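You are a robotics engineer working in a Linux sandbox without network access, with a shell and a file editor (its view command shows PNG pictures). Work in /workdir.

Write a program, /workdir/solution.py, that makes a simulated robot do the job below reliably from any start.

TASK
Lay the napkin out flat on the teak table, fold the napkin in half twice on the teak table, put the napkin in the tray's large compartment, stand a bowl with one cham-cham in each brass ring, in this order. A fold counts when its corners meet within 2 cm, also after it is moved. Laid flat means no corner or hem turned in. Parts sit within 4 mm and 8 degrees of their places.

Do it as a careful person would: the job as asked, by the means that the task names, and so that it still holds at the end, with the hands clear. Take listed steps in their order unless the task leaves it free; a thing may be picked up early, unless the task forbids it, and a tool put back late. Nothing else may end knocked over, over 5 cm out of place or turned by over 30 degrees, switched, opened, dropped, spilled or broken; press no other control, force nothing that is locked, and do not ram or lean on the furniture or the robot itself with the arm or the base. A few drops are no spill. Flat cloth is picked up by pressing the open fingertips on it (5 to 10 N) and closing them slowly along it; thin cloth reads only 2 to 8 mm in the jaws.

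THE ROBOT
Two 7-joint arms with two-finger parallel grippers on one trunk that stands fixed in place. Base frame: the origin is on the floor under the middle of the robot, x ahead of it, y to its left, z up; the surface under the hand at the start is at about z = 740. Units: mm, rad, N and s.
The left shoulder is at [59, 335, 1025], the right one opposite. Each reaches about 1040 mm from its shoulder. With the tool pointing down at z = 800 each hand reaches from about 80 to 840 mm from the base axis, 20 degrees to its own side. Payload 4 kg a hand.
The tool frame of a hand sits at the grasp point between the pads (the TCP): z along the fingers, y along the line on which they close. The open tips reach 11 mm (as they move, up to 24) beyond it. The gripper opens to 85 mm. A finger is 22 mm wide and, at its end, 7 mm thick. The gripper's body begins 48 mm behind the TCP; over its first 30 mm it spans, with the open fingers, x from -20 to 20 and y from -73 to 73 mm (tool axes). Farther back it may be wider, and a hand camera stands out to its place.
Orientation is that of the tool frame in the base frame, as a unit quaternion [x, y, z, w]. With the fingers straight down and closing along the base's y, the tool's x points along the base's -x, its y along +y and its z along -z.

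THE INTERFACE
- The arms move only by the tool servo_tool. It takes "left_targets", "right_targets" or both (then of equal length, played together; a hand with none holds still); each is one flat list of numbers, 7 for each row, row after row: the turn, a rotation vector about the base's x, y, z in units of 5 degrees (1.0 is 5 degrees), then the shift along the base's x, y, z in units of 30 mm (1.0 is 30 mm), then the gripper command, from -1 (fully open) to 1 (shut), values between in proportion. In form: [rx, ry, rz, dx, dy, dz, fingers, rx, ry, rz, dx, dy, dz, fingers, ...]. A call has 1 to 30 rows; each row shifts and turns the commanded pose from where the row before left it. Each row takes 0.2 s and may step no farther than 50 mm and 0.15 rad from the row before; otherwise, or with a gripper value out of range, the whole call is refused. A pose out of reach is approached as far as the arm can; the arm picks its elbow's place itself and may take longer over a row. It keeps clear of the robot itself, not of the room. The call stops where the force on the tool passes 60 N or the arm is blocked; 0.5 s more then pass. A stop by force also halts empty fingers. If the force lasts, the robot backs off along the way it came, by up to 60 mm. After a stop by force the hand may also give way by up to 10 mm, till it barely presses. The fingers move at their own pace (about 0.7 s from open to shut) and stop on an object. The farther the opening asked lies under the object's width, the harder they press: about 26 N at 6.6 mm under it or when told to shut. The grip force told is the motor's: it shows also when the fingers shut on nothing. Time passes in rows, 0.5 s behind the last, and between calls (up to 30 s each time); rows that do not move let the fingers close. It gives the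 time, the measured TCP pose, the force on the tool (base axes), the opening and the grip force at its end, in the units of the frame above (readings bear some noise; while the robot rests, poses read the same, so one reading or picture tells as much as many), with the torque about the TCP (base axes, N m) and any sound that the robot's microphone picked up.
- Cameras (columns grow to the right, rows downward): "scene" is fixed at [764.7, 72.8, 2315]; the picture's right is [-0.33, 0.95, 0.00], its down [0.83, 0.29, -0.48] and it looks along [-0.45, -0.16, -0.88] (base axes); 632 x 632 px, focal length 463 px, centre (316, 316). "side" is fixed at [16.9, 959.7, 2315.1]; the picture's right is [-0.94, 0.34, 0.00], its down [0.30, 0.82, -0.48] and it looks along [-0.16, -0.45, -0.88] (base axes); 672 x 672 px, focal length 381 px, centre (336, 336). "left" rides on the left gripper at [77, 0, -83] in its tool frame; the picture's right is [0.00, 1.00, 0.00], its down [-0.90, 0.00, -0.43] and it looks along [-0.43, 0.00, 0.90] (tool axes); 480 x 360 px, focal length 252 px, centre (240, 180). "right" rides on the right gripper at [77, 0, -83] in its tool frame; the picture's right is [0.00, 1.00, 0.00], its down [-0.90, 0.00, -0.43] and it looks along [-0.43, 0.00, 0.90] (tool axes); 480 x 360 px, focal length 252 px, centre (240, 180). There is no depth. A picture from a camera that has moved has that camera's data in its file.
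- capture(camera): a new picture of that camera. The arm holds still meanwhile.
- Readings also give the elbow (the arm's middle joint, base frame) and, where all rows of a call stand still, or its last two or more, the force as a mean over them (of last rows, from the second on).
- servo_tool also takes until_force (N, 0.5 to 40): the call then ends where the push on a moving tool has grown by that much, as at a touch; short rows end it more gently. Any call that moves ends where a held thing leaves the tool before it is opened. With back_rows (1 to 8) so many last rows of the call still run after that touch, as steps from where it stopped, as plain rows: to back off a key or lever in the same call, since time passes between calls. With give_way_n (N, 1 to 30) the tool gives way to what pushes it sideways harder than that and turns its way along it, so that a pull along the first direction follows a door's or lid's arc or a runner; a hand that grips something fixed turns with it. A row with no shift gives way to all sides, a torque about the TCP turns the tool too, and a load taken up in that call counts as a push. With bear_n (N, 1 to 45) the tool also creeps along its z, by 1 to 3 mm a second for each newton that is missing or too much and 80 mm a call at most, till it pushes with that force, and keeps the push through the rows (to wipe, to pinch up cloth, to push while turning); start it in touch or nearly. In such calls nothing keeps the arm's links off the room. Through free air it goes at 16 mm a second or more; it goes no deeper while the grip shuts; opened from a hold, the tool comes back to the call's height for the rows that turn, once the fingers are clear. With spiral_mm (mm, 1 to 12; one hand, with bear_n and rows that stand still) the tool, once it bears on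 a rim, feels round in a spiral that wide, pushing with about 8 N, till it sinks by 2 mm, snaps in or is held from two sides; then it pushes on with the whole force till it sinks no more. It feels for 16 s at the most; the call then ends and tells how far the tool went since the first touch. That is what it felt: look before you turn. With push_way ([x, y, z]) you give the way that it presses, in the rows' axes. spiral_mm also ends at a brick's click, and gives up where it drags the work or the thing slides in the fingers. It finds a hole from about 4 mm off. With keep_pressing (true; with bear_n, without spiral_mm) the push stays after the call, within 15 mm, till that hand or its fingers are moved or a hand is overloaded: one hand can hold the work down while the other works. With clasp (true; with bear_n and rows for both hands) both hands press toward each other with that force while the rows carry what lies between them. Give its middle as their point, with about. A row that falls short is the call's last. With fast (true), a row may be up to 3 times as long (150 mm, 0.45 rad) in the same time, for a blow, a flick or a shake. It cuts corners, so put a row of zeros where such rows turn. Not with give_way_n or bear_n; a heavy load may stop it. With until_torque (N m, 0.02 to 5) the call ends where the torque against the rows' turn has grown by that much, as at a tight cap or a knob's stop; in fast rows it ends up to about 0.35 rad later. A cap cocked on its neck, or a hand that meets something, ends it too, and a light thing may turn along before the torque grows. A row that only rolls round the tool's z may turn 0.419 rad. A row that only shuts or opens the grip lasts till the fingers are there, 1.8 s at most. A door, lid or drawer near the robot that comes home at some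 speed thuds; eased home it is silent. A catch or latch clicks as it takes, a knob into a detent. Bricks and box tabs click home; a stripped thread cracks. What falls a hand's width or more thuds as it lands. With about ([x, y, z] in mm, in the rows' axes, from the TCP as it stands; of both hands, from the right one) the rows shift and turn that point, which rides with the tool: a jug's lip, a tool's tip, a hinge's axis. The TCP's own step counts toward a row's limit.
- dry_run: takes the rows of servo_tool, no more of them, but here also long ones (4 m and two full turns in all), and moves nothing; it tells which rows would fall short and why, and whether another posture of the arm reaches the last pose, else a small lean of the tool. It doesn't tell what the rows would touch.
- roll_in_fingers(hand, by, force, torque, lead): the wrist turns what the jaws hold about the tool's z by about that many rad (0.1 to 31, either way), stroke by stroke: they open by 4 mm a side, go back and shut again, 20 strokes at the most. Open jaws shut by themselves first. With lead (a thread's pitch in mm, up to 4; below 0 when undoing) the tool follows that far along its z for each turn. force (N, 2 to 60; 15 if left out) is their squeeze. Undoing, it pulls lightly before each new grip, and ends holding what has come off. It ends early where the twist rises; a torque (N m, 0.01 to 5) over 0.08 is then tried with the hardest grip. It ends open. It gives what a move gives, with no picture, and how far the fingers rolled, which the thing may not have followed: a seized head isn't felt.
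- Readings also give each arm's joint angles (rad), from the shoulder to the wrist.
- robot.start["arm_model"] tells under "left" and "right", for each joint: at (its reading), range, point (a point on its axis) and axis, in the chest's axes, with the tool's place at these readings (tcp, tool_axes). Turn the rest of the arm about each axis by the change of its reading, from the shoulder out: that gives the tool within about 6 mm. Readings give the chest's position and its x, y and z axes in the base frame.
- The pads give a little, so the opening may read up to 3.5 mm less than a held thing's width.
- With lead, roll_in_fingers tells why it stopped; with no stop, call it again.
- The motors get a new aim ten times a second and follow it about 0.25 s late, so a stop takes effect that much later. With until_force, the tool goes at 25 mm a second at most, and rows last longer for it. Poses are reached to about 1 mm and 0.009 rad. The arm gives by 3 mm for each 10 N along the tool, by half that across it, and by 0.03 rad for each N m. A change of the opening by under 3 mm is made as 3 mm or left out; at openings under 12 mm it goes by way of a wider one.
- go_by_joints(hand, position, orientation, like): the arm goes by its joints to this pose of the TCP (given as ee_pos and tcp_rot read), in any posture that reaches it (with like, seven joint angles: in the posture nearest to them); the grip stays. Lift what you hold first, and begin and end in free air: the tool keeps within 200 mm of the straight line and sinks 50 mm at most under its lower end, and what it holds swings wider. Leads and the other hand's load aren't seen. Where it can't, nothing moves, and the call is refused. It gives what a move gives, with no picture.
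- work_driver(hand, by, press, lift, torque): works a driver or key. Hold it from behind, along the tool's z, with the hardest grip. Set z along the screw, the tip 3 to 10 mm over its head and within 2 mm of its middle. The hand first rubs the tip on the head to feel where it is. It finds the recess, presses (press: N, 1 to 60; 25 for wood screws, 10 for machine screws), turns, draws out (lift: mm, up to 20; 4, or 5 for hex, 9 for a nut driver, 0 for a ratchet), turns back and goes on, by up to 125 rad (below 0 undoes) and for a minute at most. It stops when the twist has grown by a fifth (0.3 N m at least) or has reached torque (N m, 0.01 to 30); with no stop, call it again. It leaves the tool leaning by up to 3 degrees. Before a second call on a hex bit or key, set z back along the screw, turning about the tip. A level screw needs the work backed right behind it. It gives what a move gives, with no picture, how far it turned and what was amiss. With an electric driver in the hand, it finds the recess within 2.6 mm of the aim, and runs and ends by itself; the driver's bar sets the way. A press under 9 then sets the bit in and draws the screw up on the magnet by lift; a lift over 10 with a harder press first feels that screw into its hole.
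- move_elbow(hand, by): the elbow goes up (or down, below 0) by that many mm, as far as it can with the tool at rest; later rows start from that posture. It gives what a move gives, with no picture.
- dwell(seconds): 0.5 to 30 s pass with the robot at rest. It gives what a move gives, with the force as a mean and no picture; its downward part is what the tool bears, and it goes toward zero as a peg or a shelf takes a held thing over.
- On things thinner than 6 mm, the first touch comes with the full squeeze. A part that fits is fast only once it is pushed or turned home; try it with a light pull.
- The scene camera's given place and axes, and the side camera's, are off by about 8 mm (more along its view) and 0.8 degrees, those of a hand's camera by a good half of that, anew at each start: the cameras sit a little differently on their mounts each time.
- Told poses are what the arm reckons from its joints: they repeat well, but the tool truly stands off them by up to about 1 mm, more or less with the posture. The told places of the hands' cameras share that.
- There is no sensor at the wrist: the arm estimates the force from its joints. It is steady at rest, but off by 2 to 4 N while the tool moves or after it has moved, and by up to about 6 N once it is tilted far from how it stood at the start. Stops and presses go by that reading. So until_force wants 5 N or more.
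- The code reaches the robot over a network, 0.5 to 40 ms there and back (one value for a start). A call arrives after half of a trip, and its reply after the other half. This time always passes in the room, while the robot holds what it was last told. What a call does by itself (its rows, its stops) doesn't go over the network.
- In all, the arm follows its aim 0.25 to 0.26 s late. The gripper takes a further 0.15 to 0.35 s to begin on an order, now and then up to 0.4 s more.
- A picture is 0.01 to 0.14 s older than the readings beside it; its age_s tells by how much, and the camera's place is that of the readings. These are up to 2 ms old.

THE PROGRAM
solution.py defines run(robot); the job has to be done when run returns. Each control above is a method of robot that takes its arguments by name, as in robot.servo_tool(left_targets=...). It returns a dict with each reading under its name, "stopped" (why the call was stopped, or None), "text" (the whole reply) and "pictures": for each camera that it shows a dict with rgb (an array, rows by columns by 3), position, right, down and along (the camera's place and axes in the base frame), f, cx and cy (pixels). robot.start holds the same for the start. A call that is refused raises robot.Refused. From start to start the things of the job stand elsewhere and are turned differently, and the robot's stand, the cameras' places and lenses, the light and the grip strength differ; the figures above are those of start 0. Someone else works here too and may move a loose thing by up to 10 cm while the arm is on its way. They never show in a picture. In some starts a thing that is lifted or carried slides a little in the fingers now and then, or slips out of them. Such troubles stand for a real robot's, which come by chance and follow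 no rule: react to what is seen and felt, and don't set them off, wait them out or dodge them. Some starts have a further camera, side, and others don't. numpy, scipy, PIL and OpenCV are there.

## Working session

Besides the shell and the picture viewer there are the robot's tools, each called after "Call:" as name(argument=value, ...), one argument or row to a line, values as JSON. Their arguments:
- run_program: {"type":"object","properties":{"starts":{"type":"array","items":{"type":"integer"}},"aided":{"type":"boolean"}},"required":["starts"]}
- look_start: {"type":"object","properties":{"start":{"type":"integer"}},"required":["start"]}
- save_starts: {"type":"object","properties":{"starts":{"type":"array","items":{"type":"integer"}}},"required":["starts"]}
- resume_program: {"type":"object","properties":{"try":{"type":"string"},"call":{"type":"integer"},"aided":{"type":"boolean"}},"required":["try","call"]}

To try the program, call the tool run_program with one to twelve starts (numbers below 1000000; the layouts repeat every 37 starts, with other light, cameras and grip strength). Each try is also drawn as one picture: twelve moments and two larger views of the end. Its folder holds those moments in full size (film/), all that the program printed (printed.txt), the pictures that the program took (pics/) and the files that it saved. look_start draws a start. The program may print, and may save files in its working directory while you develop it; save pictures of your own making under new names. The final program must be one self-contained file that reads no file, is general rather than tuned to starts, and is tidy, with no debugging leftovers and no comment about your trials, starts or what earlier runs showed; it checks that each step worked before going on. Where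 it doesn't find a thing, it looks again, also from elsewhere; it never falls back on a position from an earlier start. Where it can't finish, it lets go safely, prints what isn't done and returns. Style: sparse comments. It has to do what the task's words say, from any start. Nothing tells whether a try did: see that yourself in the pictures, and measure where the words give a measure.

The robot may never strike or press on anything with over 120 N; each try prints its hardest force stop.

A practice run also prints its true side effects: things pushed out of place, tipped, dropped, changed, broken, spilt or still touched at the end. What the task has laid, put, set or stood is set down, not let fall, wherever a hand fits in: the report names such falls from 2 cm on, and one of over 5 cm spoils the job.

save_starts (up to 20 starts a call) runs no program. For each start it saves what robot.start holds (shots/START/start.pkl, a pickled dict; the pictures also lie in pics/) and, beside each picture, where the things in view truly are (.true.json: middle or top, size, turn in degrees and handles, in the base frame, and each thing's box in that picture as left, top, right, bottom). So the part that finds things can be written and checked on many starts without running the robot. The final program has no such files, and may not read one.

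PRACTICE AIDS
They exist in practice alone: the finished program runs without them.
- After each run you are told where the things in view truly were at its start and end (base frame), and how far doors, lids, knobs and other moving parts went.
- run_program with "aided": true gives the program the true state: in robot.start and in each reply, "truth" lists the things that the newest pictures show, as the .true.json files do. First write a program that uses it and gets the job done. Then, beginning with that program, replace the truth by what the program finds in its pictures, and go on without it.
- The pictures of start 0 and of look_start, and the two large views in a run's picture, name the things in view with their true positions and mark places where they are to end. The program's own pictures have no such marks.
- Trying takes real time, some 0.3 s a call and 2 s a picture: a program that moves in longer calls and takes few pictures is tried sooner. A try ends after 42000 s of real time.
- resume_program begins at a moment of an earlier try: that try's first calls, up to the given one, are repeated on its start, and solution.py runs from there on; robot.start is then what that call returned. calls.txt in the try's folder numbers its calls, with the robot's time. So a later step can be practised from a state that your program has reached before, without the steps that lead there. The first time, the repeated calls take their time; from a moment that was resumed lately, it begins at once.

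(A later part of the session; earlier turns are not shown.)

```bash
cd /workdir; cat dev/p2.py; cat dev/tail.py; sed -n 1,200p dev/p3.py
```

```text
# ---------------------------------------------------------------- arms

def pose(xy, z, yaw, width, lean=(0, 0)):
    """Place of the fingertips, turn about the vertical, lean of the fingers toward x and y (degrees), and opening."""
    return np.array([xy[0], xy[1], z, yaw, lean[0], lean[1], width], float)


def changed(p, shift=(0, 0), z=None, width=None):
    return pose(p[:2] + shift, p[2] if z is None else z, p[3], p[6] if width is None else width, p[4:6])


def tool_frame(p):
    turn = Rotation.from_rotvec(np.radians([p[5], -p[4], 0])) * Rotation.from_euler('z', p[3], degrees=True) * DOWN
    beyond = np.sqrt(57 ** 2 - (p[6] / 2 - 6.3) ** 2) - 32.7
    return p[:3] - beyond * turn.apply([0, 0, 1]), turn


def posture(hand, p):
    """Joint angles for a pose with the elbow up, or None where the pose is out of easy reach."""
    tcp, turn = tool_frame(p)
    fingers = turn.apply([0, 0, 1])
    wrist = tcp - WRIST * fingers - SHOULDER[hand]
    span = norm(wrist)
    if not 265 < span < 716:
        return None
    upper = np.arccos(wrist[2] / span) - np.arccos((UPPER_ARM ** 2 + span ** 2 - FOREARM ** 2) / (2 * UPPER_ARM * span))
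    elbow = np.arccos((span ** 2 - UPPER_ARM ** 2 - FOREARM ** 2) / (2 * UPPER_ARM * FOREARM))
    bend = np.arccos(np.clip(np.append(np.sin(upper + elbow) * unit(wrist[:2]), np.cos(upper + elbow)) @ fingers, -1, 1))
    if bend > np.radians(107):
        return None
    swing, roll = SIDE[hand] * np.radians([heading(wrist), p[3] - heading(wrist)])
    return np.array([-swing, upper, 0, elbow, 0, bend, np.pi - roll])


def reaches(hand, p):
    return posture(hand, p) is not None


def leaned(hand, p, along=None, most=66):
    """The pose with the least extra lean that brings it into reach."""
    along = unit(p[:2] - SHOULDER[hand][:2]) if along is None else along
    for lean in sorted(range(-most, most + 1, 2), key=abs):
        tried = pose(p, p[2], p[3], p[6], p[4:6] + lean * along)
        if reaches(hand, tried):
            return tried
    raise Trouble(f'a place is out of the {hand} hand\'s reach')


def yaws(hand, xy, yaw, period):
    """All turns of that kind that the wrist can take at this place."""
    outward = heading(np.asarray(xy[:2]) - SHOULDER[hand][:2])
    return [turn for turn in yaw % period + np.arange(-720, 720, period) if 12 < SIDE[hand] * (turn - outward) < 348]


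def nearest(values, to):
    return min(values, key=lambda value: norm(value - to))


def view(hand, at, distance, yaw):
    """An open hand whose camera has this point in the clear part of its picture, as steeply as the arm allows."""
    outward = unit(at[:2] - SHOULDER[hand][:2])
    for lean in sorted(range(-30, 67, 3), key=abs):
        p = pose((0, 0), 0, yaw, OPEN, lean * outward - 10 * way(yaw))
        tcp, turn = tool_frame(p)
        p[:3] = at - turn.apply(CAMERA_AT + distance * np.array([-0.174, 0, 0.985])) - tcp
        if reaches(hand, p):
            return p
    raise Trouble(f'the {hand} camera cannot get a place into view')


def aside(hand):
    return leaned(hand, pose((300, 620 * SIDE[hand]), 1030, 100 * SIDE[hand], OPEN))


def foremost(p):
    """How far ahead the hand's camera, fingers or wrist come."""
    tcp, turn = tool_frame(p)
    return tcp[0] + max(turn.apply([CAMERA_AT, (0, 45, 0), (0, -45, 0), (0, 0, -150), (0, 0, -WRIST)])[:, 0] + (32, 20, 20, 55, 55))


def gap_between(first, second):
    """Room between two upright hands, each taken as discs for its wrist, camera and knuckles."""
    radii = np.array([54, 42, 25, 25])
    discs = [p[:2] + np.array([(0, 0), -77 * way(p[3]), 38 * way(p[3] + 90), 38 * way(p[3] - 90)]) for p in (first, second)]
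    return (np.linalg.norm(discs[0][:, None] - discs[1], axis=-1) - radii - radii[:, None]).min()


class Arms:
    """Both arms, moved through poses. A leg maps hands to poses; it may also give a step (mm) and a least count of rows."""

    def __init__(self, robot):
        self.robot, self.reading = robot, dict(robot.start)
        self.offsets = {hand: mount_offset(robot.start['pictures'][hand]) for hand in HANDS}
        self.pose = {hand: self.measured(hand, OPEN) for hand in HANDS}
        self.drift, self.wall = {}, np.inf

    def measured(self, hand, width):
        turn, tcp = Rotation.from_quat(self.reading[hand + '_tcp_rot']), np.array(self.reading[hand + '_ee_pos'])
        fingers = turn.apply([0, 0, 1])
        p = pose((0, 0), 0, 0, width, np.degrees(np.arccos(np.clip(-fingers[2], -1, 1))) * unit(fingers[:2]))
        origin, unturned = tool_frame(p)
        yaw = np.degrees((turn * unturned.inv()).as_rotvec() @ -fingers)
        rough = heading(tcp - WRIST * fingers - SHOULDER[hand])
        rough += SIDE[hand] * (180 - np.degrees(self.reading[hand + '_joint angles'][6]))
        p[:4] = *(tcp - origin), yaw + 360 * round((rough - yaw) / 360)
        return p

    def width(self, hand):
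        return self.reading[hand + '_grip_width']

    def force(self, hand):
        return np.array(self.reading[hand + '_ft_force'])

    def look(self, hand, past_fingers=False):
        return Shot(self.robot.capture(camera=hand)['pictures'][hand], self.offsets[hand], past_fingers)

    def move(self, *legs, rest=0):
        hands = [hand for hand in HANDS if any(hand in leg for leg in legs)]
        path = [{hand: self.pose[hand] for hand in hands}]
        for leg in legs:
            start = path[-1]
            change = {hand: leg.get(hand, start[hand]) - start[hand] for hand in hands}
            shift = max(norm(tool_frame(start[hand] + change[hand])[0] - tool_frame(start[hand])[0]) for hand in hands)
            turn = max(abs(change[hand][3]) + norm(change[hand][4:6]) for hand in hands)
            count = int(np.ceil(max(leg.get('rows', 1), shift / leg.get('step', 43), turn / 8.4)))
            path += [{hand: start[hand] + change[hand] * (k + 1) / count for hand in hands} for k in range(count)]
        if any(foremost(p) > max(self.wall, foremost(path[0][hand])) for poses in path for hand, p in poses.items()):
            raise Trouble('a hand would come too near the wall')
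        path += path[-1:] * rest
        for first in range(0, len(path) - 1, 30):
            self.play(path[first:first + 31])
        self.drift.update({hand: 0.7 * (self.reading[hand + '_ee_pos'] - tool_frame(p)[0]).clip(-5, 5)
                           for hand, p in path[-1].items() if rest and p[2] > CLOTH + 20})

    def play(self, path):
        rows = {}
        for hand in path[0]:
            frames = [tool_frame(poses[hand]) for poses in path]
            frames[0] = frames[0][0] + self.drift.pop(hand, 0), frames[0][1]
            rows[hand + '_targets'] = [
                float(value) for (here, turn), (there, new_turn), poses in zip(frames, frames[1:], path[1:])
                for value in (*(new_turn * turn.inv()).as_rotvec(degrees=True) / 5, *(there - here) / 30,
                              np.clip(1 - 2 * poses[hand][6] / OPEN, -1, 1))]
        self.follow(path[-1], self.robot.servo_tool, **rows)

    def follow(self, targets, control, **arguments):
        try:
            self.reading.update(control(**arguments))
        except self.robot.Refused as refusal:
            raise Trouble(f'a move was refused: {refusal}') from None
        short = any(norm(tool_frame(p)[0] - self.reading[hand + '_ee_pos']) > 12 for hand, p in targets.items())
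        if short or self.reading['stopped'] or 'out of reach' in self.reading['text']:
            self.pose.update({hand: self.measured(hand, p[6]) for hand, p in targets.items()})
            raise Trouble(self.reading['stopped'] or 'a hand fell short')
        self.pose.update(targets)

    def route(self, start, targets):
        """Legs along straight lines, leaning where the way leaves easy reach."""
        count = 1 + int(max(norm(p[:3] - start[hand][:3]) for hand, p in targets.items()) / 130)
        return [{hand: leaned(hand, start[hand] + (p - start[hand]) * (k + 1) / count) for hand, p in targets.items()}
                for k in range(count)]

    def travel(self, targets):
        """Takes empty hands over all that is on the table. A hand with no target steps aside."""
        targets = {hand: targets.get(hand, aside(hand)) for hand in HANDS}

        def high(poses):
            return {hand: leaned(hand, changed(p, z=max(p[2], CLEAR))) for hand, p in poses.items()}

        if min(p[2] for p in self.pose.values()) < CLEAR - 1:
            with contextlib.suppress(Trouble):
                self.move(high(self.pose))
            if min(p[2] for p in self.pose.values()) < CLEAR - 40:
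                self.move(high(self.pose))
        above = high(targets)
        try:
            self.move(*self.route(self.pose, above), rest=1)
            astray = [hand for hand in HANDS if abs(self.reading[hand + '_joint angles'][2]) > 1.5]
        except Trouble:
            astray = sorted(HANDS, key=lambda hand: SIDE[hand] * (self.pose[hand][1] - above[hand][1]))
        for hand in astray:
            tcp, turn = tool_frame(above[hand])
            self.drift.pop(hand, None)
            self.follow({hand: above[hand]}, self.robot.go_by_joints, hand=hand, position=tcp.tolist(),
                        orientation=turn.as_quat().tolist(), like=posture(hand, above[hand]).tolist())
        if astray or min(p[2] for p in targets.values()) < CLEAR:
            self.move(targets, rest=2)


# ======== practice only
import os, pickle, time, traceback, functools
np.set_printoptions(precision=1, suppress=True, linewidth=200)
LOG = open('log.txt', 'w', buffering=1)
RUN, START = int(os.path.basename(os.getcwd()).split('_')[0]), int(os.getcwd().split('start')[-1].split('_')[0])
D = dict(n=0, depth=0, calls=0, truth={}, step='', t=0, scene=None)
def log(*a): print(' ' * D['depth'] + ' '.join(str(x) for x in a), file=LOG)
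def meet(q):
    q = np.array(q); return [round(norm(q[i] - q[j])) for i, j in ((0, 1), (1, 2), (2, 3), (3, 0), (0, 2), (1, 3))]
class Proxy:
    def __init__(s, r): s.r = r; s.start = r.start; s.Refused = r.Refused
    def __getattr__(s, name):
        def call(**kw):
            D['calls'] += 1; rep = getattr(s.r, name)(**kw); D['t'] = rep.get('time', D['t'])
            if name == 'capture':
                h = kw['camera']; f = f"cap_{D['n']:03d}_{h}_{D['step']}.pkl"; D['n'] += 1
                pickle.dump(dict(D['arms'].reading, **rep, offsets=D['arms'].offsets), open(f, 'wb'))
                for t in rep.get('truth', []): D['truth'][t['name']] = [u for u in rep['truth'] if u['name'] == t['name']]
                log(f"#{D['calls']}", f)
            else:
                hs = [h for h in HANDS if h + '_targets' in kw or kw.get('hand') == h]
                odd = [l[:200] for l in rep['text'].split('\n') if 'out of reach' in l or 'sound' in l or 'heard' in l]
                log(f"#{D['calls']}", name[:5], rep['time'], *(f"{h[0]} {np.array(rep[h + '_ee_pos'])} F{np.array(rep[h + '_ft_force'])} w{rep[h + '_grip_width']}/{rep[h + '_grip_force']}" for h in hs), rep['stopped'] or '', odd or '')
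            return rep
        return call
def traced(cls, *names):
    for name in names:
        def wrap(f, name=name):
            @functools.wraps(f)
            def g(s, *a, **k):
                if name in ('spread', 'toss', 'fold_first', 'fold_second', 'stow', 'smooth', 'serve', 'open_ear') and D['scene']:
                    save = dict(axes=getattr(s, 'axes', None), order=D.get('order'), offsets=D['arms'].offsets, pose=D['arms'].pose, **{x: getattr(D['scene'], x) for x in ('table', 'tray', 'plate', 'bowls', 'napkin')})
                    pickle.dump(save, open(f"state_{D['calls']}_{name}.pkl", 'wb'))
                log('>', name, *[x for x in a if isinstance(x, (str, int, float, dict, np.ndarray)) and 'Corner' not in str(x)]); D['depth'] += 1; old = D['step']; D['step'] = name
                try: r = f(s, *a, **k)
                except Trouble as e: log('TROUBLE', e); D['last'] = name + '!'; raise
                finally: D['depth'] -= 1; D['step'] = old
                T = D['truth']
                if name == 'look_at_napkin':
                    log('= cloth', r.centre, 'area %.3f' % (r.area / NAPKIN ** 2), r.whole, 'flat', r.lies_flat(), 'rect', np.sort(cv2.minAreaRect(r.outline.astype('f'))[1]), 'quad', r.quadrangle().round().astype(int).tolist(), [(k.place.round().astype(int).tolist(), round(float(k.square), 2), round(float(k.pattern), 2)) for k in r.corners])
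                    if 'napkin' in T: t = T['napkin'][0]; log('= TRUE', np.array(t['own_corners']).astype(int).tolist(), t['lies_open'], t['top_z'], 'meet', meet(t['own_corners']))
                    D['looks'] = D.get('looks', 0) + 1
                    pickle.dump(dict(rgb=r.plan.rgb.astype('u1'), origin=r.plan.origin, outline=r.outline, corners=[(k.place, k.square, k.pattern) for k in r.corners], truth=T.get('napkin'), after=D.get('last', '') + D.get('tag', '')), open(f"cloth_{D['looks']:02d}.pkl", 'wb'))
                elif name == 'survey':
                    log('= table', s.table.ravel(), 'tray', s.tray.ravel(), 'plate', s.plate, 'bowls', *s.bowls, 'napkin', s.napkin)
                    log('= TRUE', {n: [t['centre'][:2] for t in T.get(n, [])] for n in ('teal tray', 'sweets plate', 'steel katori bowl')})
                elif name == 'find_bowl': log('= bowl', s.scene.bowls[a[1]], r, 'rings', *s.rings, 'TRUE', [t['centre'] for t in T.get('steel katori bowl', [])])
                elif r is not None and name != 'lay_flat': log('=', r)
                if name in ('spread', 'pull_apart', 'toss', 'fold_first', 'fold_second', 'stow', 'smooth', 'open_ear', 'align'): D['last'] = name + (' '.join(map(str, a[1:])) if name == 'spread' else '')
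                return r
            return g
        setattr(cls, name, wrap(getattr(cls, name)))
traced(Scene, 'survey', 'look_at_napkin')
traced(Server, 'find_bowl', 'find_loose_sweet', 'fill', 'move_bowl', 'find_places', 'stand', 'serve', 'push_plate', 'put_back')
traced(Folder, 'centred', 'pinch', 'pull_apart', 'spread', 'toss', 'let_go', 'fold_first', 'fold_second', 'stow', 'smooth')
_arms, _scene = Arms.__init__, Scene.__init__
def _a(s, robot): D['arms'] = s; _arms(s, robot)
def _s(s, arms): D['scene'] = s; _scene(s, arms)
Arms.__init__, Scene.__init__ = _a, _s
_run = run
def run(robot):
    t = time.time()
    try: globals().get('trial', _run)(Proxy(robot))
    except Exception as e: log(traceback.format_exc()); print('EXC', repr(e))
    log('real', round(time.time() - t))


# ---------------------------------------------------------------- the table

class Scene:
    """What was last seen on the teak table."""

    def __init__(self, arms):
        self.arms = arms
        self.table = self.tray = self.plate = self.napkin = None
        self.bowls, self.shots, self.serving = [], [], False

    def look_pair(self, centre, spread, distance):
        self.arms.travel({hand: view(hand, np.array([centre[0], centre[1] + spread * side, TABLE]), distance, 90 * side)
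                          for hand, side in SIDE.items()})
        return [self.arms.look(hand) for hand in HANDS]

    def look_at(self, hand, at, distance, yaw=None):
        """A plan of the level of this point, from a camera above it."""
        if yaw is None:
            yaw = nearest(yaws(hand, at, self.arms.pose[hand][3], 10), self.arms.pose[hand][3])
        self.arms.travel({hand: view(hand, at, distance, yaw)})
        return Plan([self.arms.look(hand)], at[2], at, 0.5 * distance, distance / 300)

    def look_wide(self, centre):
        self.shots += self.look_pair((np.clip(centre[0] - 60, 450, 640), np.clip(centre[1], -280, 330)), 300, 500)

    def find_top(self):
        """Looks down from above the table's middle, as far as that is known, until the middle stays where it is."""
        first = [Shot(self.arms.robot.start['pictures'][hand], self.arms.offsets[hand]) for hand in HANDS]
        aim = None
        for blind in ((600, 0), (600, -250), (600, 300), (450, 0)):
            self.table = find_table(Plan(self.shots + first, TABLE, (600, 0), (500, 900), 4))
            centre = blind if self.table is None else self.table.mean(0)
            if aim is not None and norm(np.subtract(centre, aim)) < 90:
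                return
            aim = centre
            self.look_wide(aim)
        if self.table is None:
            raise Trouble('the teak table cannot be found')

    def survey(self):
        self.shots = []
        for shift in ((0, 0), (-120, 50), (120, -50)):
            if self.table is None:
                self.find_top()
            else:
                self.look_wide(self.table.mean(0) + shift)
            self.arms.wall = self.table[1, 0] + 5
            near = self.table.mean(0) - (70, 0) + shift if self.napkin is None or any(shift) else self.napkin
            self.shots += self.look_pair(near, 95, 340)
            missing = self.take_stock()
            if not missing:
                return
        raise Trouble(f'{missing} cannot be found')

    def take_stock(self):
        """Finds the things in the survey's shots; tells what is missing."""
        area = self.table.mean(0), (self.table[1] - self.table[0]) / 2 + 30, 1.5
        plan = Plan(self.shots, TRAY_RIM, *area)
        tray, plates = find_tray(plan, inside(self.table, plan.xy, 20)), find_dishes(plan, PLATE_RADIUS, inside(self.table, plan.xy, 30))
        if tray is None or not plates:
            return 'the tray' if plates else 'the plate'
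        self.tray, self.plate = tray, plates[0]
        plan = Plan(self.shots, TABLE + BOWL_HEIGHT, *area)
        bowls = find_dishes(plan, BOWL_RADIUS, inside(self.table, plan.xy, 15) & ~plan.within(self.plate, 90))
        bowls = [bowl for bowl in bowls if self.serving or not inside(tray, bowl)]
        if len(bowls) < 2:
            return 'a bowl'
        self.bowls = bowls[:2]
        plan = Plan(self.shots, CLOTH, *area)
        try:
            self.napkin = Cloth(plan, self.off_dishes(plan)).centre
        except Trouble:
            return 'the napkin'

    def dishes(self):
        return [(self.plate, PLATE_RADIUS)] + [(bowl, BOWL_RADIUS) for bowl in self.bowls]

    def off_dishes(self, plan):
        return np.all([inside(self.table, plan.xy, -20)] + [~plan.within(c, radius + 6) for c, radius in self.dishes()], 0)

    def disturbed(self, shots, cloth):
        """Whether a dish or the tray shows where there was none."""
        for z, radius, known in ((PLATE_RIM, PLATE_RADIUS, [self.plate]), (TABLE + BOWL_HEIGHT, BOWL_RADIUS, self.bowls)):
            plan = Plan(shots, z, self.napkin, 300, 1.5)
            allowed = inside(self.table, plan.xy, 20) & ~inside(self.tray, plan.xy) & (cloth.plan.at(cloth.mask, plan.xy) < 0.5)
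            found = find_dishes(plan, radius, allowed & (radius == PLATE_RADIUS or ~plan.within(self.plate, 90)))
            if any(norm(nearest(known, centre) - centre) > 25 for centre in found):
                return True
        return (plan.teal & inside(self.table, plan.xy) & ~inside(self.tray, plan.xy, -25)).sum() * plan.scale ** 2 > 1500

    def look_at_napkin(self, shots=None):
        for distance in (340, 340, 440, 520, 340):
            if distance > 500:
                self.survey()
            shots = shots or self.look_pair(self.napkin, 0.28 * distance, distance)
            with contextlib.suppress(Trouble):
                plan = Plan(shots, CLOTH, self.napkin, 260, 1.0)
                cloth = Cloth(plan, self.off_dishes(plan))
                self.napkin = cloth.centre
                if cloth.whole:
                    if self.disturbed(shots, cloth):
                        self.survey()
                    return cloth
            shots = None
        raise Trouble('the napkin cannot be seen whole')

    def floor(self, xy):
        if inside(self.tray, xy):
            return TRAY_FLOOR
        return PLATE_FLOOR if norm(xy - self.plate) < PLATE_RADIUS - 10 else TABLE

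    def free(self, xy, margin):
        """Whether a place is this far from the table's edges, the dishes and the tray's walls."""
        low, high = self.tray
        compartment = np.array([(high[0] - TRAY_SIZE[1], low[1]), high])
        return (inside(self.table, xy, margin) and all(norm(xy - centre) > radius + margin for centre, radius in self.dishes())
                and (not inside(self.tray, xy, -margin) or inside(compartment, xy, margin + 6)))

    def free_spot(self, bowl, hands, near, leftmost=-np.inf):
        """The free place nearest to a point where these hands can stand and take this bowl."""
        spots = np.mgrid[tuple(slice(low + 65, high - 65, 10) for low, high in self.table.T)].reshape(2, -1).T
        good = ~inside(self.tray, spots, -70) & (spots[:, 1] > leftmost)
        others = [dish for dish in self.dishes() if norm(dish[0] - bowl) > 30]
        for centre, radius in others + ([] if inside(self.tray, self.napkin) else [(self.napkin, 130)]):
            good &= np.linalg.norm(spots - centre, axis=1) > radius + BOWL_RADIUS + 25
        for hand in hands:
            good &= abs(np.linalg.norm(spots - SHOULDER[hand][:2], axis=1) - 485) < 205
        if not good.any():
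            raise Trouble('there is no free place for a bowl')
        return nearest(spots[good], near)


def inside(box, xy, margin=0):
    return ((xy > box[0] + margin) & (xy < box[1] - margin)).all(-1)


def nearer_hand(xy):
    return 'left' if xy[1] > 0 else 'right'


# ---------------------------------------------------------------- bowls and sweets

class Server:
    """Moves the dishes and the cham-chams."""

    def __init__(self, scene):
        self.scene, self.arms = scene, scene.arms
        self.rings, self.taken_from = [], {}

    def find_bowl(self, hand, index, yaw=None):
        """Looks into a bowl and notes its place; tells how many cham-chams it holds."""
        bowls = self.scene.bowls
        for distance in (210, 380, 210):
            rim = self.scene.floor(bowls[index]) + BOWL_HEIGHT
            plan = self.scene.look_at(hand, np.append(bowls[index], rim), distance, yaw)
            found = find_dishes(plan, BOWL_RADIUS, ~plan.within(bowls[1 - index], 50) & ~plan.within(self.scene.plate, 70))
            if found:
                moved, bowls[index] = norm(found[0] - bowls[index]), found[0]
                if moved < 25 and distance < 300:
                    plan = Plan(plan.shots, rim - 14, found[0], 60, 0.8)
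                    return len(find_sweets(plan, plan.within(found[0], 19)))
        raise Trouble('a bowl is not where it was')

    def find_loose_sweet(self):
        """The hand for a cham-cham that is in no bowl, its centre and its heading."""
        scene = self.scene

        def loose(plan):
            allowed = [inside(scene.table, plan.xy)] + [~plan.within(bowl, BOWL_RADIUS + 8) for bowl in scene.bowls]
            return find_sweets(plan, np.all(allowed, 0))

        def places():
            yield scene.plate
            scene.survey()
            plan = Plan(scene.shots, TABLE + 12, scene.table.mean(0), (scene.table[1] - scene.table[0]) / 2, 1.5)
            yield from (centre for centre, _ in loose(plan))
            yield from (scene.plate, *scene.bowls, (scene.plate + np.mean(scene.bowls, 0)) / 2)

        for place in places():
            hand = nearer_hand(place + (0, 100))
            for distance in (270, 190, 190):
                found = loose(scene.look_at(hand, np.append(place, scene.floor(place) + SWEET_HEIGHT / 2), distance))
                if not found:
                    break
                centre, along = min(found, key=lambda sweet: norm(sweet[0] - place))
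                if distance < 200 and norm(centre - place) < 15:
                    return hand, centre, along
                place = centre
        raise Trouble('no loose cham-cham can be found')

    def take(self, hand, grip, squeezed, thickness):
        """Comes down round a thing, grips it and lifts it just clear of the dishes."""
        arms = self.arms
        above = leaned(hand, changed(grip, z=TABLE + 65))
        arms.move({hand: above}, {hand: changed(grip, z=grip[2] + 22), 'step': 22}, {hand: grip, 'step': 11})
        self.taken_from[hand] = grip
        arms.move({hand: changed(grip, width=squeezed), 'rows': 3}, rest=2)
        if abs(arms.width(hand) - thickness) > 4:
```

```bash
cd /workdir; cat dev/x48.py; echo ------; cat dev/states.py | head -40; ls -d runs/110* runs/113*; for d in runs/110*; do echo "== $d"; grep -hE "STAGE|RESULT|VAR" $d/log.txt | sed 's/^ *//; s/  */ /g; s/\[ /[/g' | cut -c1-130; done; cat dev/emb.py
```

```text
def trial(robot):
    scene, folder = resumed(robot)
    wrap(robot); arms = folder.arms
    def see(w): say(folder, w); arms.look('right')
    def go(s, hold, end):
        see('dragged')
        arms.move(dict(hold.at(end, 14, 24), rows=2), {}, {}); see('opened')
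        arms.move(hold.at(end - (0, 8), 22, 24, step=8)); see('tip1')
        arms.move(hold.at(end - (0, 22), 28, 24, step=8)); see('tip2')
        arms.move(hold.at(end - (0, 22), 70, 24)); see('up')
    Folder.let_crease_go = go
    cloth = scene.look_at_napkin()
    cloth = folder.tidy(folder.attempt(folder.stow, cloth))
------
STATES = {899: 'gASVpwMAAAAAAAB9lCiMBGF4ZXOUjBZudW1weS5fY29yZS5tdWx0aWFycmF5lIwMX3JlY29uc3RydWN0lJOUjAVudW1weZSMB25kYXJyYXmUk5RLAIWUQwFilIeUUpQoSwFLAksChpRoBYwFZHR5cGWUk5SMAmY4lImIh5RSlChLA4wBPJROTk5K/////0r/////SwB0lGKJQyDT3VmcPfDvP8FPaTRUvq+/wU9pNFS+rz/T3VmcPfDvP5R0lGKMBW9yZGVylF2UKEsCSwNLAEsBZYwHb2Zmc2V0c5R9lCiMBGxlZnSUaARoB0sAhZRoCYeUUpQoSwFLA4WUaBGJQxiouT/VFh7Bv0BfMPrIE7g/gBUbNyklAECUdJRiaAKMBnNjYWxhcpSTlGgRQwiTHgwrQj6GP5SGlFKUhpSMBXJpZ2h0lGgEaAdLAIWUaAmHlFKUKEsBSwOFlGgRiUMY1PbUAZBZ+D9e0/Ozzy8CQGpZNiHmvwnAlHSUYmgiaBFDCGW8ZTGDLok/lIaUUpSGlHWMBHBvc2WUfZQoaBpoBGgHSwCFlGgJh5RSlChLAUsHhZRoEYlDONZ77iYhD4RAwE/BGqIhIMBxGS+4i26OQAAAAAAAgFZACXPZv68PxrwAAAAAAAAkwAAAAAAAQFVAlHSUYmgnaARoB0sAhZRoCYeUUpQoSwFLB4WUaBGJQzjXe+4mIQ+EQBB2i9Ny0nPAcRkvuItujkAAAAAAAIBWwAAAAAAAAMi8AAAAAAAAJEAAAAAAAEBVQJR0lGJ1jAV0YWJsZZRoBGgHSwCFlGgJh5RSlChLAUsCSwKGlGgRiUMgNDMzMzMTeEAzMzMzM9+BwJqZmZmZKY5AmpmZmZnxd0CUdJRijAR0cmF5lGgEaAdLAIWUaAmHlFKUKEsBSwJLAoaUaBGJQyA0MzMzMyt7QGZmZmZmPn/AmpmZmZkZh0BmZmZmZmZywJR0lGKMBXBsYXRllGgEaAdLAIWUaAmHlFKUKEsBSwKFlGgRiUMQmpmZmZn1hkA0MzMzMzNnQJR0lGKMBWJvd2xzlF2UKGgEaAdLAIWUaAmHlFKUKEsBSwKFlGgRiUMQmpmZmZkRgECamZmZmbl1QJR0lGJoBGgHSwCFlGgJh5RSlChLAUsChZRoEYlDEDQzMzMzE35ANDMzMzODYkCUdJRiZYwGbmFwa2lulGgEaAdLAIWUaAmHlFKUKEsBSwKFlGgRiUMQ/y7JY2gahEBUNbBIlo1jwJR0lGJ1Lg==', 932: 'gASVpwMAAAAAAAB9lCiMBGF4ZXOUjBZudW1weS5fY29yZS5tdWx0aWFycmF5lIwMX3JlY29uc3RydWN0lJOUjAVudW1weZSMB25kYXJyYXmUk5RLAIWUQwFilIeUUpQoSwFLAksChpRoBYwFZHR5cGWUk5SMAmY4lImIh5RSlChLA4wBPJROTk5K/////0r/////SwB0lGKJQyBrmVMAAADwP1rZrTuas5+8++NCDf02qbxrmVMAAADwP5R0lGKMBW9yZGVylF2UKEsCSwNLAEsBZYwHb2Zmc2V0c5R9lCiMBGxlZnSUaARoB0sAhZRoCYeUUpQoSwFLA4WUaBGJQxjqnuLcEr3xP9d22PNBW/s/sBd8oHqLGMCUdJRiaAKMBnNjYWxhcpSTlGgRQwiAxwyRI/CKP5SGlFKUhpSMBXJpZ2h0lGgEaAdLAIWUaAmHlFKUKEsBSwOFlGgRiUMYdHar1+V4/D92Yma+D5rkv55dOvVMSSLAlHSUYmgiaBFDCMtAGFDJgXI/lIaUUpSGlHWMBHBvc2WUfZQoaBpoBGgHSwCFlGgJh5RSlChLAUsHhZRoEYlDOAAAAAAABHtAINdqhcuCVEBxGS+4i26OQAAAAAAAgFZACXPZv68PxrwAAAAAAAAkwAAAAAAAQFVAlHSUYmgnaARoB0sAhZRoCYeUUpQoSwFLB4WUaBGJQzgAAAAAAAR7QJJrtcJlYWzAcRkvuItujkAAAAAAAIBWwAlz2b+vD8a8AAAAAAAAJEAAAAAAAEBVQ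JR0lGJ1jAV0YWJsZZRoBGgHSwCFlGgJh5RSlChLAUsCSwKGlGgRiUMgAAAAAACAaEAAAAAAAHh9wAAAAAAAQIhAAAAAAAA4fkCUdJRijAR0cmF5lGgEaAdLAIWUaAmHlFKUKEsBSwJLAoaUaBGJQyAAAAAAAKBsQAAAAAAAQHnAAAAAAAC4gEAAAAAAANBowJR0lGKMBXBsYXRllGgEaAdLAIWUaAmHlFKUKEsBSwKFlGgRiUMQAAAAAAAIekAAAAAAAHhwQJR0lGKMBWJvd2xzlF2UKGgEaAdLAIWUaAmHlFKUKEsBSwKFlGgRiUMQAAAAAADwdUCamZmZmeF3QJR0lGJoBGgHSwCFlGgJh5RSlChLAUsChZRoEYlDEAAAAAAA0G9AAAAAAABQekCUdJRiZYwGbmFwa2lulGgEaAdLAIWUaAmHlFKUKEsBSwKFlGgRiUMQM2yr8c3dekBfZE1QxSNRwJR0lGJ1Lg==', 952: 'gASVpwMAAAAAAAB9lCiMBGF4ZXOUjBZudW1weS5fY29yZS5tdWx0aWFycmF5lIwMX3JlY29uc3RydWN0lJOUjAVudW1weZSMB25kYXJyYXmUk5RLAIWUQwFilIeUUpQoSwFLAksChpRoBYwFZHR5cGWUk5SMAmY4lImIh5RSlChLA4wBPJROTk5K/////0r/////SwB0lGKJQyASzL0AAADwPy4DpeuvgsI88auaNK22xLwSzL0AAADwP5R0lGKMBW9yZGVylF2UKEsCSwNLAEsBZYwHb2Zmc2V0c5R9lCiMBGxlZnSUaARoB0sAhZRoCYeUUpQoSwFLA4WUaBGJQxhKDtTuesDTPzDZyy4km/K/zlGB3Sa69D+UdJRiaAKMBnNjYWxhcpSTlGgRQwgyBxTEAa9nP5SGlFKUhpSMBXJpZ2h0lGgEaAdLAIWUaAmHlFKUKEsBSwOFlGgRiUMYZjEYMsATA8DZqaPsDdjgvxE4QtSdGBBAlHSUYmgiaBFDCBGtGDQ6V4E/lIaUUpSGlHWMBHBvc2WUfZQoaBpoBGgHSwCFlGgJh5RSlChLAUsHhZRoEYlDOG7btm3bWn5AKAIm9Ad6ZMBxGS+4i26OQAAAAAAAgFZACXPZv68PxrwAAAAAAAAkwAAAAAAAQFVAlHSUYmgnaARoB0sAhZRoCYeUUpQoSwFLB4WUaBGJQzhu27Zt21p+QKVsyLxpjn3AcRkvuItujkAAAAAAAIBWwAlz2b+vD8a8AAAAAAAAJEAAAAAAAEBVQJR0lGJ1jAV0YWJsZZRoBGgHSwCFlGgJh5RSlChLAUsCSwKGlGgRiUMg3LZt27atbUBu27Zt24KGwLdt27Zti4lASZIkSZJUbUCUdJRijAR0cmF5lGgEaAdLAIWUaAmHlFKUKEsBSwJLAoaUaBGJQyBu27Zt26ZxQG7btm3bToTAt23btm1jgkDctm3btsV7wJR0lGKMBXBsYXRllGgEaAdLAIWUaAmHlFKUKEsBSwKFlGgRiUMQt23btm2jgUCAJEmSJEkqQJR0lGKMBWJvd2xzlF2UKGgEaAdLAIWUaAmHlFKUKEsBSwKFlGgRiUMQbtu2bdt+eEAA3LZt27b9v5R0lGJoBGgHSwCFlGgJh5RSlChLAUsChZRoEYlDEG7btm3bTnhASJIkSZKkYECUdJRiZYwGbmFwa2lulGgEaAdLAIWUaAmHlFKUKEsBSwKFlGgRiUMQqP/n3GKifkA0BTq30JtzwJR0lGJ1Lg==', 938: 'gASVpwMAAAAAAAB9lCiMBGF4ZXOUjBZudW1weS5fY29yZS5tdWx0aWFycmF5lIwMX3JlY29uc3RydWN0lJOUjAVudW1weZSMB25kYXJyYXmUk5RLAIWUQwFilIeUUpQoSwFLAksChpRoBYwFZHR5cGWUk5SMAmY4lImIh5RSlChLA4wBPJROTk5K/////0r/////SwB0lGKJQyCETO/jPf/vP0kXyVq63Yu/SRfJWrrdiz+ETO/jPf/vP5R0lGKMBW9yZGVylF2UKEsCSwNLAEsBZYwHb2Zmc2V0c5R9lCiMBGxlZnSUaARoB0sAhZRoCYeUUpQoSwFLA4WUaBGJQxieMom9KREBQOztSrNrReq/mALci+ZMAMCUdJRiaAKMBnNjYWxhcpSTlGgRQwh2nS9CG9J4v5SGlFKUhpSMBXJpZ2h0lGgEaAdLAIWUaAmHlFKUKEsBSwOFlGgRiUMY9nFBoaHq5b/izL/EtBTBv8SBglqWsPA/lHSUYmgiaBFDCHbSLqTHOm6/lIaUUpSGlHWMBHBvc2WUfZQoaBpoBGgHSwCFlGgJh5RSlChLAUsHhZRoEYlDOFDtEtzP04NAV4VuQG+WeEBxGS+4i26OQP7/////f1ZAAAA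AAAAAxrwAAAAAAAAkwAAAAAAAQFVAlHSUYmgnaARoB0sAhZRoCYeUUpQoSwFLB4WUaBGJQzh3NhMQg4eDQCgAg8guIlNAUm8yhhBcjkAAAAAAAIBWwDqwZpWacwJAIwm1/DnWJ0AAAAAAAEBVQJR0lGJ1jAV0YWJsZZRoBGgHSwCFlGgJh5RSlChLAUsCSwKGlGgRiUMgqqqqqqoKeEBWVVVVVQVmwFVVVVVVJY5AqqqqqqpWiECUdJRijAR0cmF5lGgEaAdLAIWUaAmHlFKUKEsBSwJLAoaUaBGJQyCqqqqqqgp7QLCqqqqqqlnAVVVVVVUJh0BQVVVVVRVaQJR0lGKMBXBsYXRllGgEaAdLAIWUaAmHlFKUKEsBSwKFlGgRiUMQVVVVVVW1hkCqqqqqqsKAQJR0lGKMBWJvd2xzlF2UKGgEaAdLAIWUaAmHlFKUKEsBSwKFlGgRiUMQqqqqqqrafUCqqqqqqnaBQJR0lGJoBGgHSwCFlGgJh5RSlChLAUsChZRoEYlDEKqqqqqqmn5AqqqqqqoehUCUdJRiZYwGbmFwa2lulGgEaAdLAIWUaAmHlFKUKEsBSwKFlGgRiUMQqIKl/ATeg0DGsHXf8W1uQJR0lGJ1Lg=='}
def resumed(robot):
    import base64
    d = pickle.loads(base64.b64decode(STATES[START]))
    arms = Arms.__new__(Arms); arms.robot, arms.reading, arms.offsets, arms.pose = robot, dict(robot.start), d['offsets'], d['pose']; D['arms'] = arms; arms.drift, arms.wall = {}, d['table'][1, 0] + 5
    scene = Scene(arms)
    for k in ('table', 'tray', 'plate', 'bowls', 'napkin'): setattr(scene, k, d[k])
    folder = Folder(scene, Server(scene)); D['order'] = d.get('order') or ORDERS.get(START)
    folder.axes = np.array([(0., 1), (1, 0)]) if d.get('axes') is None else d['axes']
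    return scene, folder
def side_pose(hand, at, direction, distance=300, lean=60):
    d = way(direction); p = pose((0, 0), 0, nearest([direction + 180 + k * 360 for k in (-1, 0, 1)], 180 * SIDE[hand]), OPEN, lean * d)
    tcp, turn = tool_frame(p)
    p[:3] = at - turn.apply(CAMERA_AT + distance * np.array([-0.174, 0, 0.985])) - tcp
    return p
ORDERS = {899: [2, 3, 0, 1], 932: [2, 3, 0, 1], 952: [2, 3, 0, 1], 938: [2, 3, 0, 1]}
runs/110_start899
runs/113_start952
== runs/110_start899
STAGE stow held max 18 A [8 -2] B [12 -1] D [-2 -11] z [3 1 1 0] C [712 -82] w [69.9, 2.3]
STAGE dragged max 31 A [15 -27] B [8 -2] D [-5 -4] z [7 5 6 5] C [705 -332] w [69.2, 2.3]
STAGE opened max 31 A [15 -27] B [8 -2] D [-5 -4] z [7 5 6 5] C [705 -332] w [69.2, 24.4]
STAGE tip1 max 31 A [15 -27] B [8 -2] D [-5 -4] z [7 5 6 5] C [705 -332] w [69.2, 24.4]
STAGE tip2 max 31 A [15 -27] B [8 -2] D [-5 -4] z [7 5 6 5] C [705 -332] w [69.2, 24.4]
STAGE up max 31 A [15 -27] B [8 -2] D [-5 -4] z [7 5 6 5] C [705 -332] w [69.2, 24.4]
RESULT stow max 31 A [14 -27] B [8 -2] D [-5 -4] z [7 5 6 5] short [0 19] rect [163 175] v 92
RESULT smooth max 17 A [10 -13] B [8 -3] D [-4 -4] z [6 5 6 5] short [0 10] rect [163 170] v 96
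RESULT smooth max 15 A [8 -11] B [8 -3] D [-5 -4] z [6 5 6 5] short [0 10] rect [163 169] v 99
# usage: emb.py state.pkl... -> dev/states.py  (states as literals, keyed by (start, call))
import sys,pickle,base64,re
out={}
for f in sys.argv[1:]:
    s=int(f.split('start')[1].split('/')[0]);out[s]=base64.b64encode(open(f,'rb').read()).decode()
open('/workdir/dev/states.py','w').write('STATES = '+repr(out)+'''
def resumed(robot):
    import base64
    d = pickle.loads(base64.b64decode(STATES[START]))
    arms = Arms.__new__(Arms); arms.robot, arms.reading, arms.offsets, arms.pose = robot, dict(robot.start), d['offsets'], d['pose']; D['arms'] = arms; arms.drift, arms.wall = {}, d['table'][1, 0] + 5
    scene = Scene(arms)
    for k in ('table', 'tray', 'plate', 'bowls', 'napkin'): setattr(scene, k, d[k])
    folder = Folder(scene, Server(scene)); D['order'] = d.get('order') or ORDERS.get(START)
    folder.axes = np.array([(0., 1), (1, 0)]) if d.get('axes') is None else d['axes']
    return scene, folder
def side_pose(hand, at, direction, distance=300, lean=60):
    d = way(direction); p = pose((0, 0), 0, nearest([direction + 180 + k * 360 for k in (-1, 0, 1)], 180 * SIDE[hand]), OPEN, lean * d)
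    tcp, turn = tool_frame(p)
    p[:3] = at - turn.apply(CAMERA_AT + distance * np.array([-0.174, 0, 0.985])) - tcp
    return p
''')
orders={}
for f in sys.argv[1:]:
    m=re.search(r'ORDER (\[.*?\])',open(f.rsplit('/',1)[0]+'/log.txt').read())
    if m: orders[int(f.split('start')[1].split('/')[0])]=eval(m[1])
open('/workdir/dev/states.py','a').write('ORDERS = %r\n'%orders)
```

```bash
cd /workdir; ls runs/115_start1009 | tr '\n' ' ' | cut -c1-1500; grep -n -A32 "> stow" runs/115_start1009/log.txt | cut -c1-170; grep -A22 "> stow" runs/115_start1031/log.txt | cut -c1-170
```

```text
calls.txt cap_000_left_survey.pkl cap_001_right_survey.pkl cap_002_left_survey.pkl cap_003_right_survey.pkl cap_004_left_look_at_napkin.pkl cap_005_right_look_at_napkin.pkl cap_006_left_look_at_napkin.pkl cap_007_right_look_at_napkin.pkl cap_008_left_look_at_napkin.pkl cap_009_right_look_at_napkin.pkl cap_010_left_centred.pkl cap_011_right_centred.pkl cap_012_left_look_at_napkin.pkl cap_013_right_look_at_napkin.pkl cap_014_left_inset.pkl cap_015_right_inset.pkl cap_016_left_fold_second.pkl cap_017_right_fold_second.pkl cap_018_left_look_at_napkin.pkl cap_019_right_look_at_napkin.pkl cap_020_left_survey.pkl cap_021_right_survey.pkl cap_022_left_survey.pkl cap_023_right_survey.pkl cap_024_left_look_at_napkin.pkl cap_025_right_look_at_napkin.pkl cap_026_right_inset.pkl cap_027_left_look_at_napkin.pkl cap_028_right_look_at_napkin.pkl cap_029_left_look_at_napkin.pkl cap_030_right_look_at_napkin.pkl cap_031_left_look_at_napkin.pkl cap_032_right_look_at_napkin.pkl cap_033_left_look_at_napkin.pkl cap_034_right_look_at_napkin.pkl cap_035_left_look_at_napkin.pkl cap_036_right_look_at_napkin.pkl cap_037_left_look_at_napkin.pkl cap_038_right_look_at_napkin.pkl cap_039_left_look_at_napkin.pkl cap_040_right_look_at_napkin.pkl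 cloth_01.pkl cloth_02.pkl cloth_03.pkl cloth_04.pkl cloth_05.pkl cloth_06.pkl cloth_07.pkl cloth_08.pkl cloth_09.pkl cloth_10.pkl cloth_11.pkl cloth_12.pkl cloth_13.pkl cloth_14.pkl cloth_15.pkl film film.png log.txt pics printed.txt solution.py state_126_stow.pkl sta
179:> stow
180- #127 servo 232.6 l [497.3 -63.2 856.1] F[0.1 0.  0.2] w70.3/0.0 r [ 469.  -182.7  861.9] F[0.1 0.3 0.3] w41.3/0.2  
181- > inset right [ 468.8 -182.5  741.4 -180.8    0.     0.    42. ] [ 0.1 10. ]
182-  #128 cap_026_right_inset.pkl
183- = [ 468.8 -183.   741.4 -180.8    0.     0.    42. ]
184- #129 servo 233.9 l [496.7 -62.6 785.2] F[-0.2  0.5  0.5] w70.3/0.1  
185- #130 servo 235.4 l [496.9 -62.8 761. ] F[-0.7  2.2  5.7] w70.7/1.0  
186- > pinch {'right': array([ 468.8, -183. ,  741.4, -180.8,    0. ,    0. ,   42. ])} {'right': array([0., 1.])}
187-  #131 servo 236.8 r [ 468.2 -183.6  789.2] F[ 0.5 -1.2 -0.9] w41.3/0.1  
188-  #132 servo 238.2 r [ 469.3 -182.8  763.8] F[-2.3 -1.2  4.9] w41.3/0.3  
189-  #133 servo 240.6 r [ 469.5 -161.8  765.6] F[-1.3  0.   5.4] w1.8/41.5  
190-  #134 servo 241.5 r [ 468.8 -161.4  771.7] F[-1.   1.   0.5] w1.8/41.5  
191-  #135 servo 242.4 r [ 468.9 -161.7  788.9] F[-1.1  0.5  0.2] w1.8/41.8  
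192- STAGE stow held max 14  A [ -8 -11] B [ 1 -3] D [-5 -3] z [2 4 1 0] C [553 -35] w [70.7, 1.8]
193- #137 servo 243.1 l [496.2 -62.9 786.8] F[-0.4  0.   0.2] w70.3/0.0  
194- #138 servo 244.4 l [497.8  57.3 857.6] F[-0.2  0.  -0.3] w70.3/0.0  
195- #139 servo 249.1 r [ 474.2 -419.4  779.3] F[ 2.6 -0.5  1.1] w1.8/42.1  
196- #140 servo 252.3 r [ 473.5 -440.9  835.5] F[-0.2 -0.8  0.8] w23.4/0.0  
197-> look_at_napkin
198- #141 servo 253.1 l [498.2  56.8 857. ] F[ 0.7 -0.2 -0.3] w70.3/0.1 r [ 474.2 -441.5  864.4] F[ 1.5 -1.8  0.7] w23.4/0.1  
199- #142 servo 259.1 l [ 481.  -189.9  985.6] F[-0.1 -0.3 -0.6] w85.0/0.1 r [ 480.7 -503.8  984.7] F[ 1.3  0.9 -0.9] w85.0/0.0  
200- #143 cap_027_left_look_at_napkin.pkl
201- #144 cap_028_right_look_at_napkin.pkl
202-= cloth [ 476.1 -347.9] area 0.267 True flat False rect [163.  171.5] quad [[405, -429], [563, -425], [554, -264], [383, -277]] [([406, -430], 0.91, -0.06), ([561, -4
203-= TRUE [[543, -258, 746], [538, -261, 745], [552, -293, 747], [541, -259, 750]] 0.27 770.0 meet [6, 35, 36, 5, 36, 6]
204-RESULT stow max 36  A [  7 -35] B [-2 -1] D [-5 -3] z [ 7 10  6  5] short [ 0 32] rect [163 172] v 93 Av 130 off [-3  1]
205-> smooth
206- #145 servo 266.2 l [ 300.1  621.8 1041. ] F[-0.8 -0.6 -0.2] w85.0/0.1 r [ 521.5 -341.   863.6] F[-0.5 -2.5 -0.3] w0.0/33.5  
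207- #146 servo 267.5 r [ 520.6 -342.3  801.4] F[ 0.6 -1.4  0. ] w0.0/34.0  
208- #147 servo 270.4 r [ 519.4 -315.5  802.4] F[-0.2 -1.3 -1.1] w0.0/33.9  
209-> look_at_napkin
210- #148 servo 271.4 l [ 299.9  620.2 1041. ] F[-0.5 -0.6 -0.4] w85.0/0.1 r [ 519.6 -316.3  864.3] F[-0.2  0.  -0.1] w0.0/33.5  
211- #149 servo 277.7 l [ 476.  -191.8  985. ] F[ 0.5  1.1 -1. ] w85.0/0.1 r [ 477.5 -504.5  984.8] F[ 2.1 -1.1 -0.9] w85.0/0.0  
> stow
 #107 servo 194.8 l [560.  -53.8 855.9] F[-0.4 -0.2  0. ] w72.0/0.0 r [ 528.7 -179.8  862.4] F[ 0.3 -0.6 -0.7] w41.2/0.1  
 > inset right [ 529.6 -179.9  741.4 -182.     0.     0.    42. ] [ 0.4 10. ]
  #108 cap_024_right_inset.pkl
 = [ 529.6 -182.1  741.4 -182.     0.     0.    42. ]
 #109 servo 196.2 l [559.6 -53.6 785.4] F[-1.1  0.   1.3] w72.0/0.1  
 #110 servo 198.3 l [560.  -54.3 760.5] F[-0.1  0.   6.5] w70.0/2.3  
 > pinch {'right': array([ 529.6, -182.1,  741.4, -182. ,    0. ,    0. ,   42. ])} {'right': array([0., 1.])}
  #111 servo 199.6 r [ 529.6 -182.3  789.2] F[ 0.7 -1.5 -0.8] w41.2/0.1  
  #112 servo 201.1 r [ 530.  -182.4  764.3] F[-1.7 -2.4  4.5] w41.6/0.3  
  #113 servo 203.5 r [ 531.6 -162.6  765.8] F[-1.5 -4.2  8. ] w2.8/6.1  
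  #114 servo 204.4 r [ 529.6 -161.2  770.6] F[-1.1 -1.5  0.1] w2.8/5.9  
  #115 servo 205.3 r [ 529.7 -160.8  787.5] F[ 0.6 -0.7  0.1] w2.8/5.7  
 STAGE stow held max 10  A [-1 -9] B [0 0] D [-7 -6] z [6 5 2 0] C [617 -36] w [69.6, 2.8]
 #117 servo 206.3 l [559.  -53.7 786.5] F[-0.6 -0.7  2.7] w69.2/0.1  
 #118 servo 207.6 l [562.2  66.3 856. ] F[-1.5  0.   0.5] w69.2/0.1  
 #119 servo 212.3 r [ 527.4 -418.3  778.9] F[ 0.1 -0.2 -0.7] w2.8/5.6  
 #120 servo 215.5 r [ 526.7 -440.7  835.7] F[0.5 0.2 0. ] w23.6/0.0  
> look_at_napkin
 #121 servo 216.2 l [563.7  66.7 856.1] F[-1.7  0.4  0.7] w69.2/0.1 r [ 527.3 -440.6  864.2] F[ 0.6 -0.6  0. ] w23.6/0.0  
 #122 servo 221.8 l [ 527.1 -180.4  982.2] F[ 0.7 -0.1  1.4] w84.0/0.0 r [ 534.2 -503.5  984.8] F[-0.4 -0.7 -0.2] w82.8/0.1  
 #123 cap_025_left_look_at_napkin.pkl
 #124 cap_026_right_look_at_napkin.pkl
```

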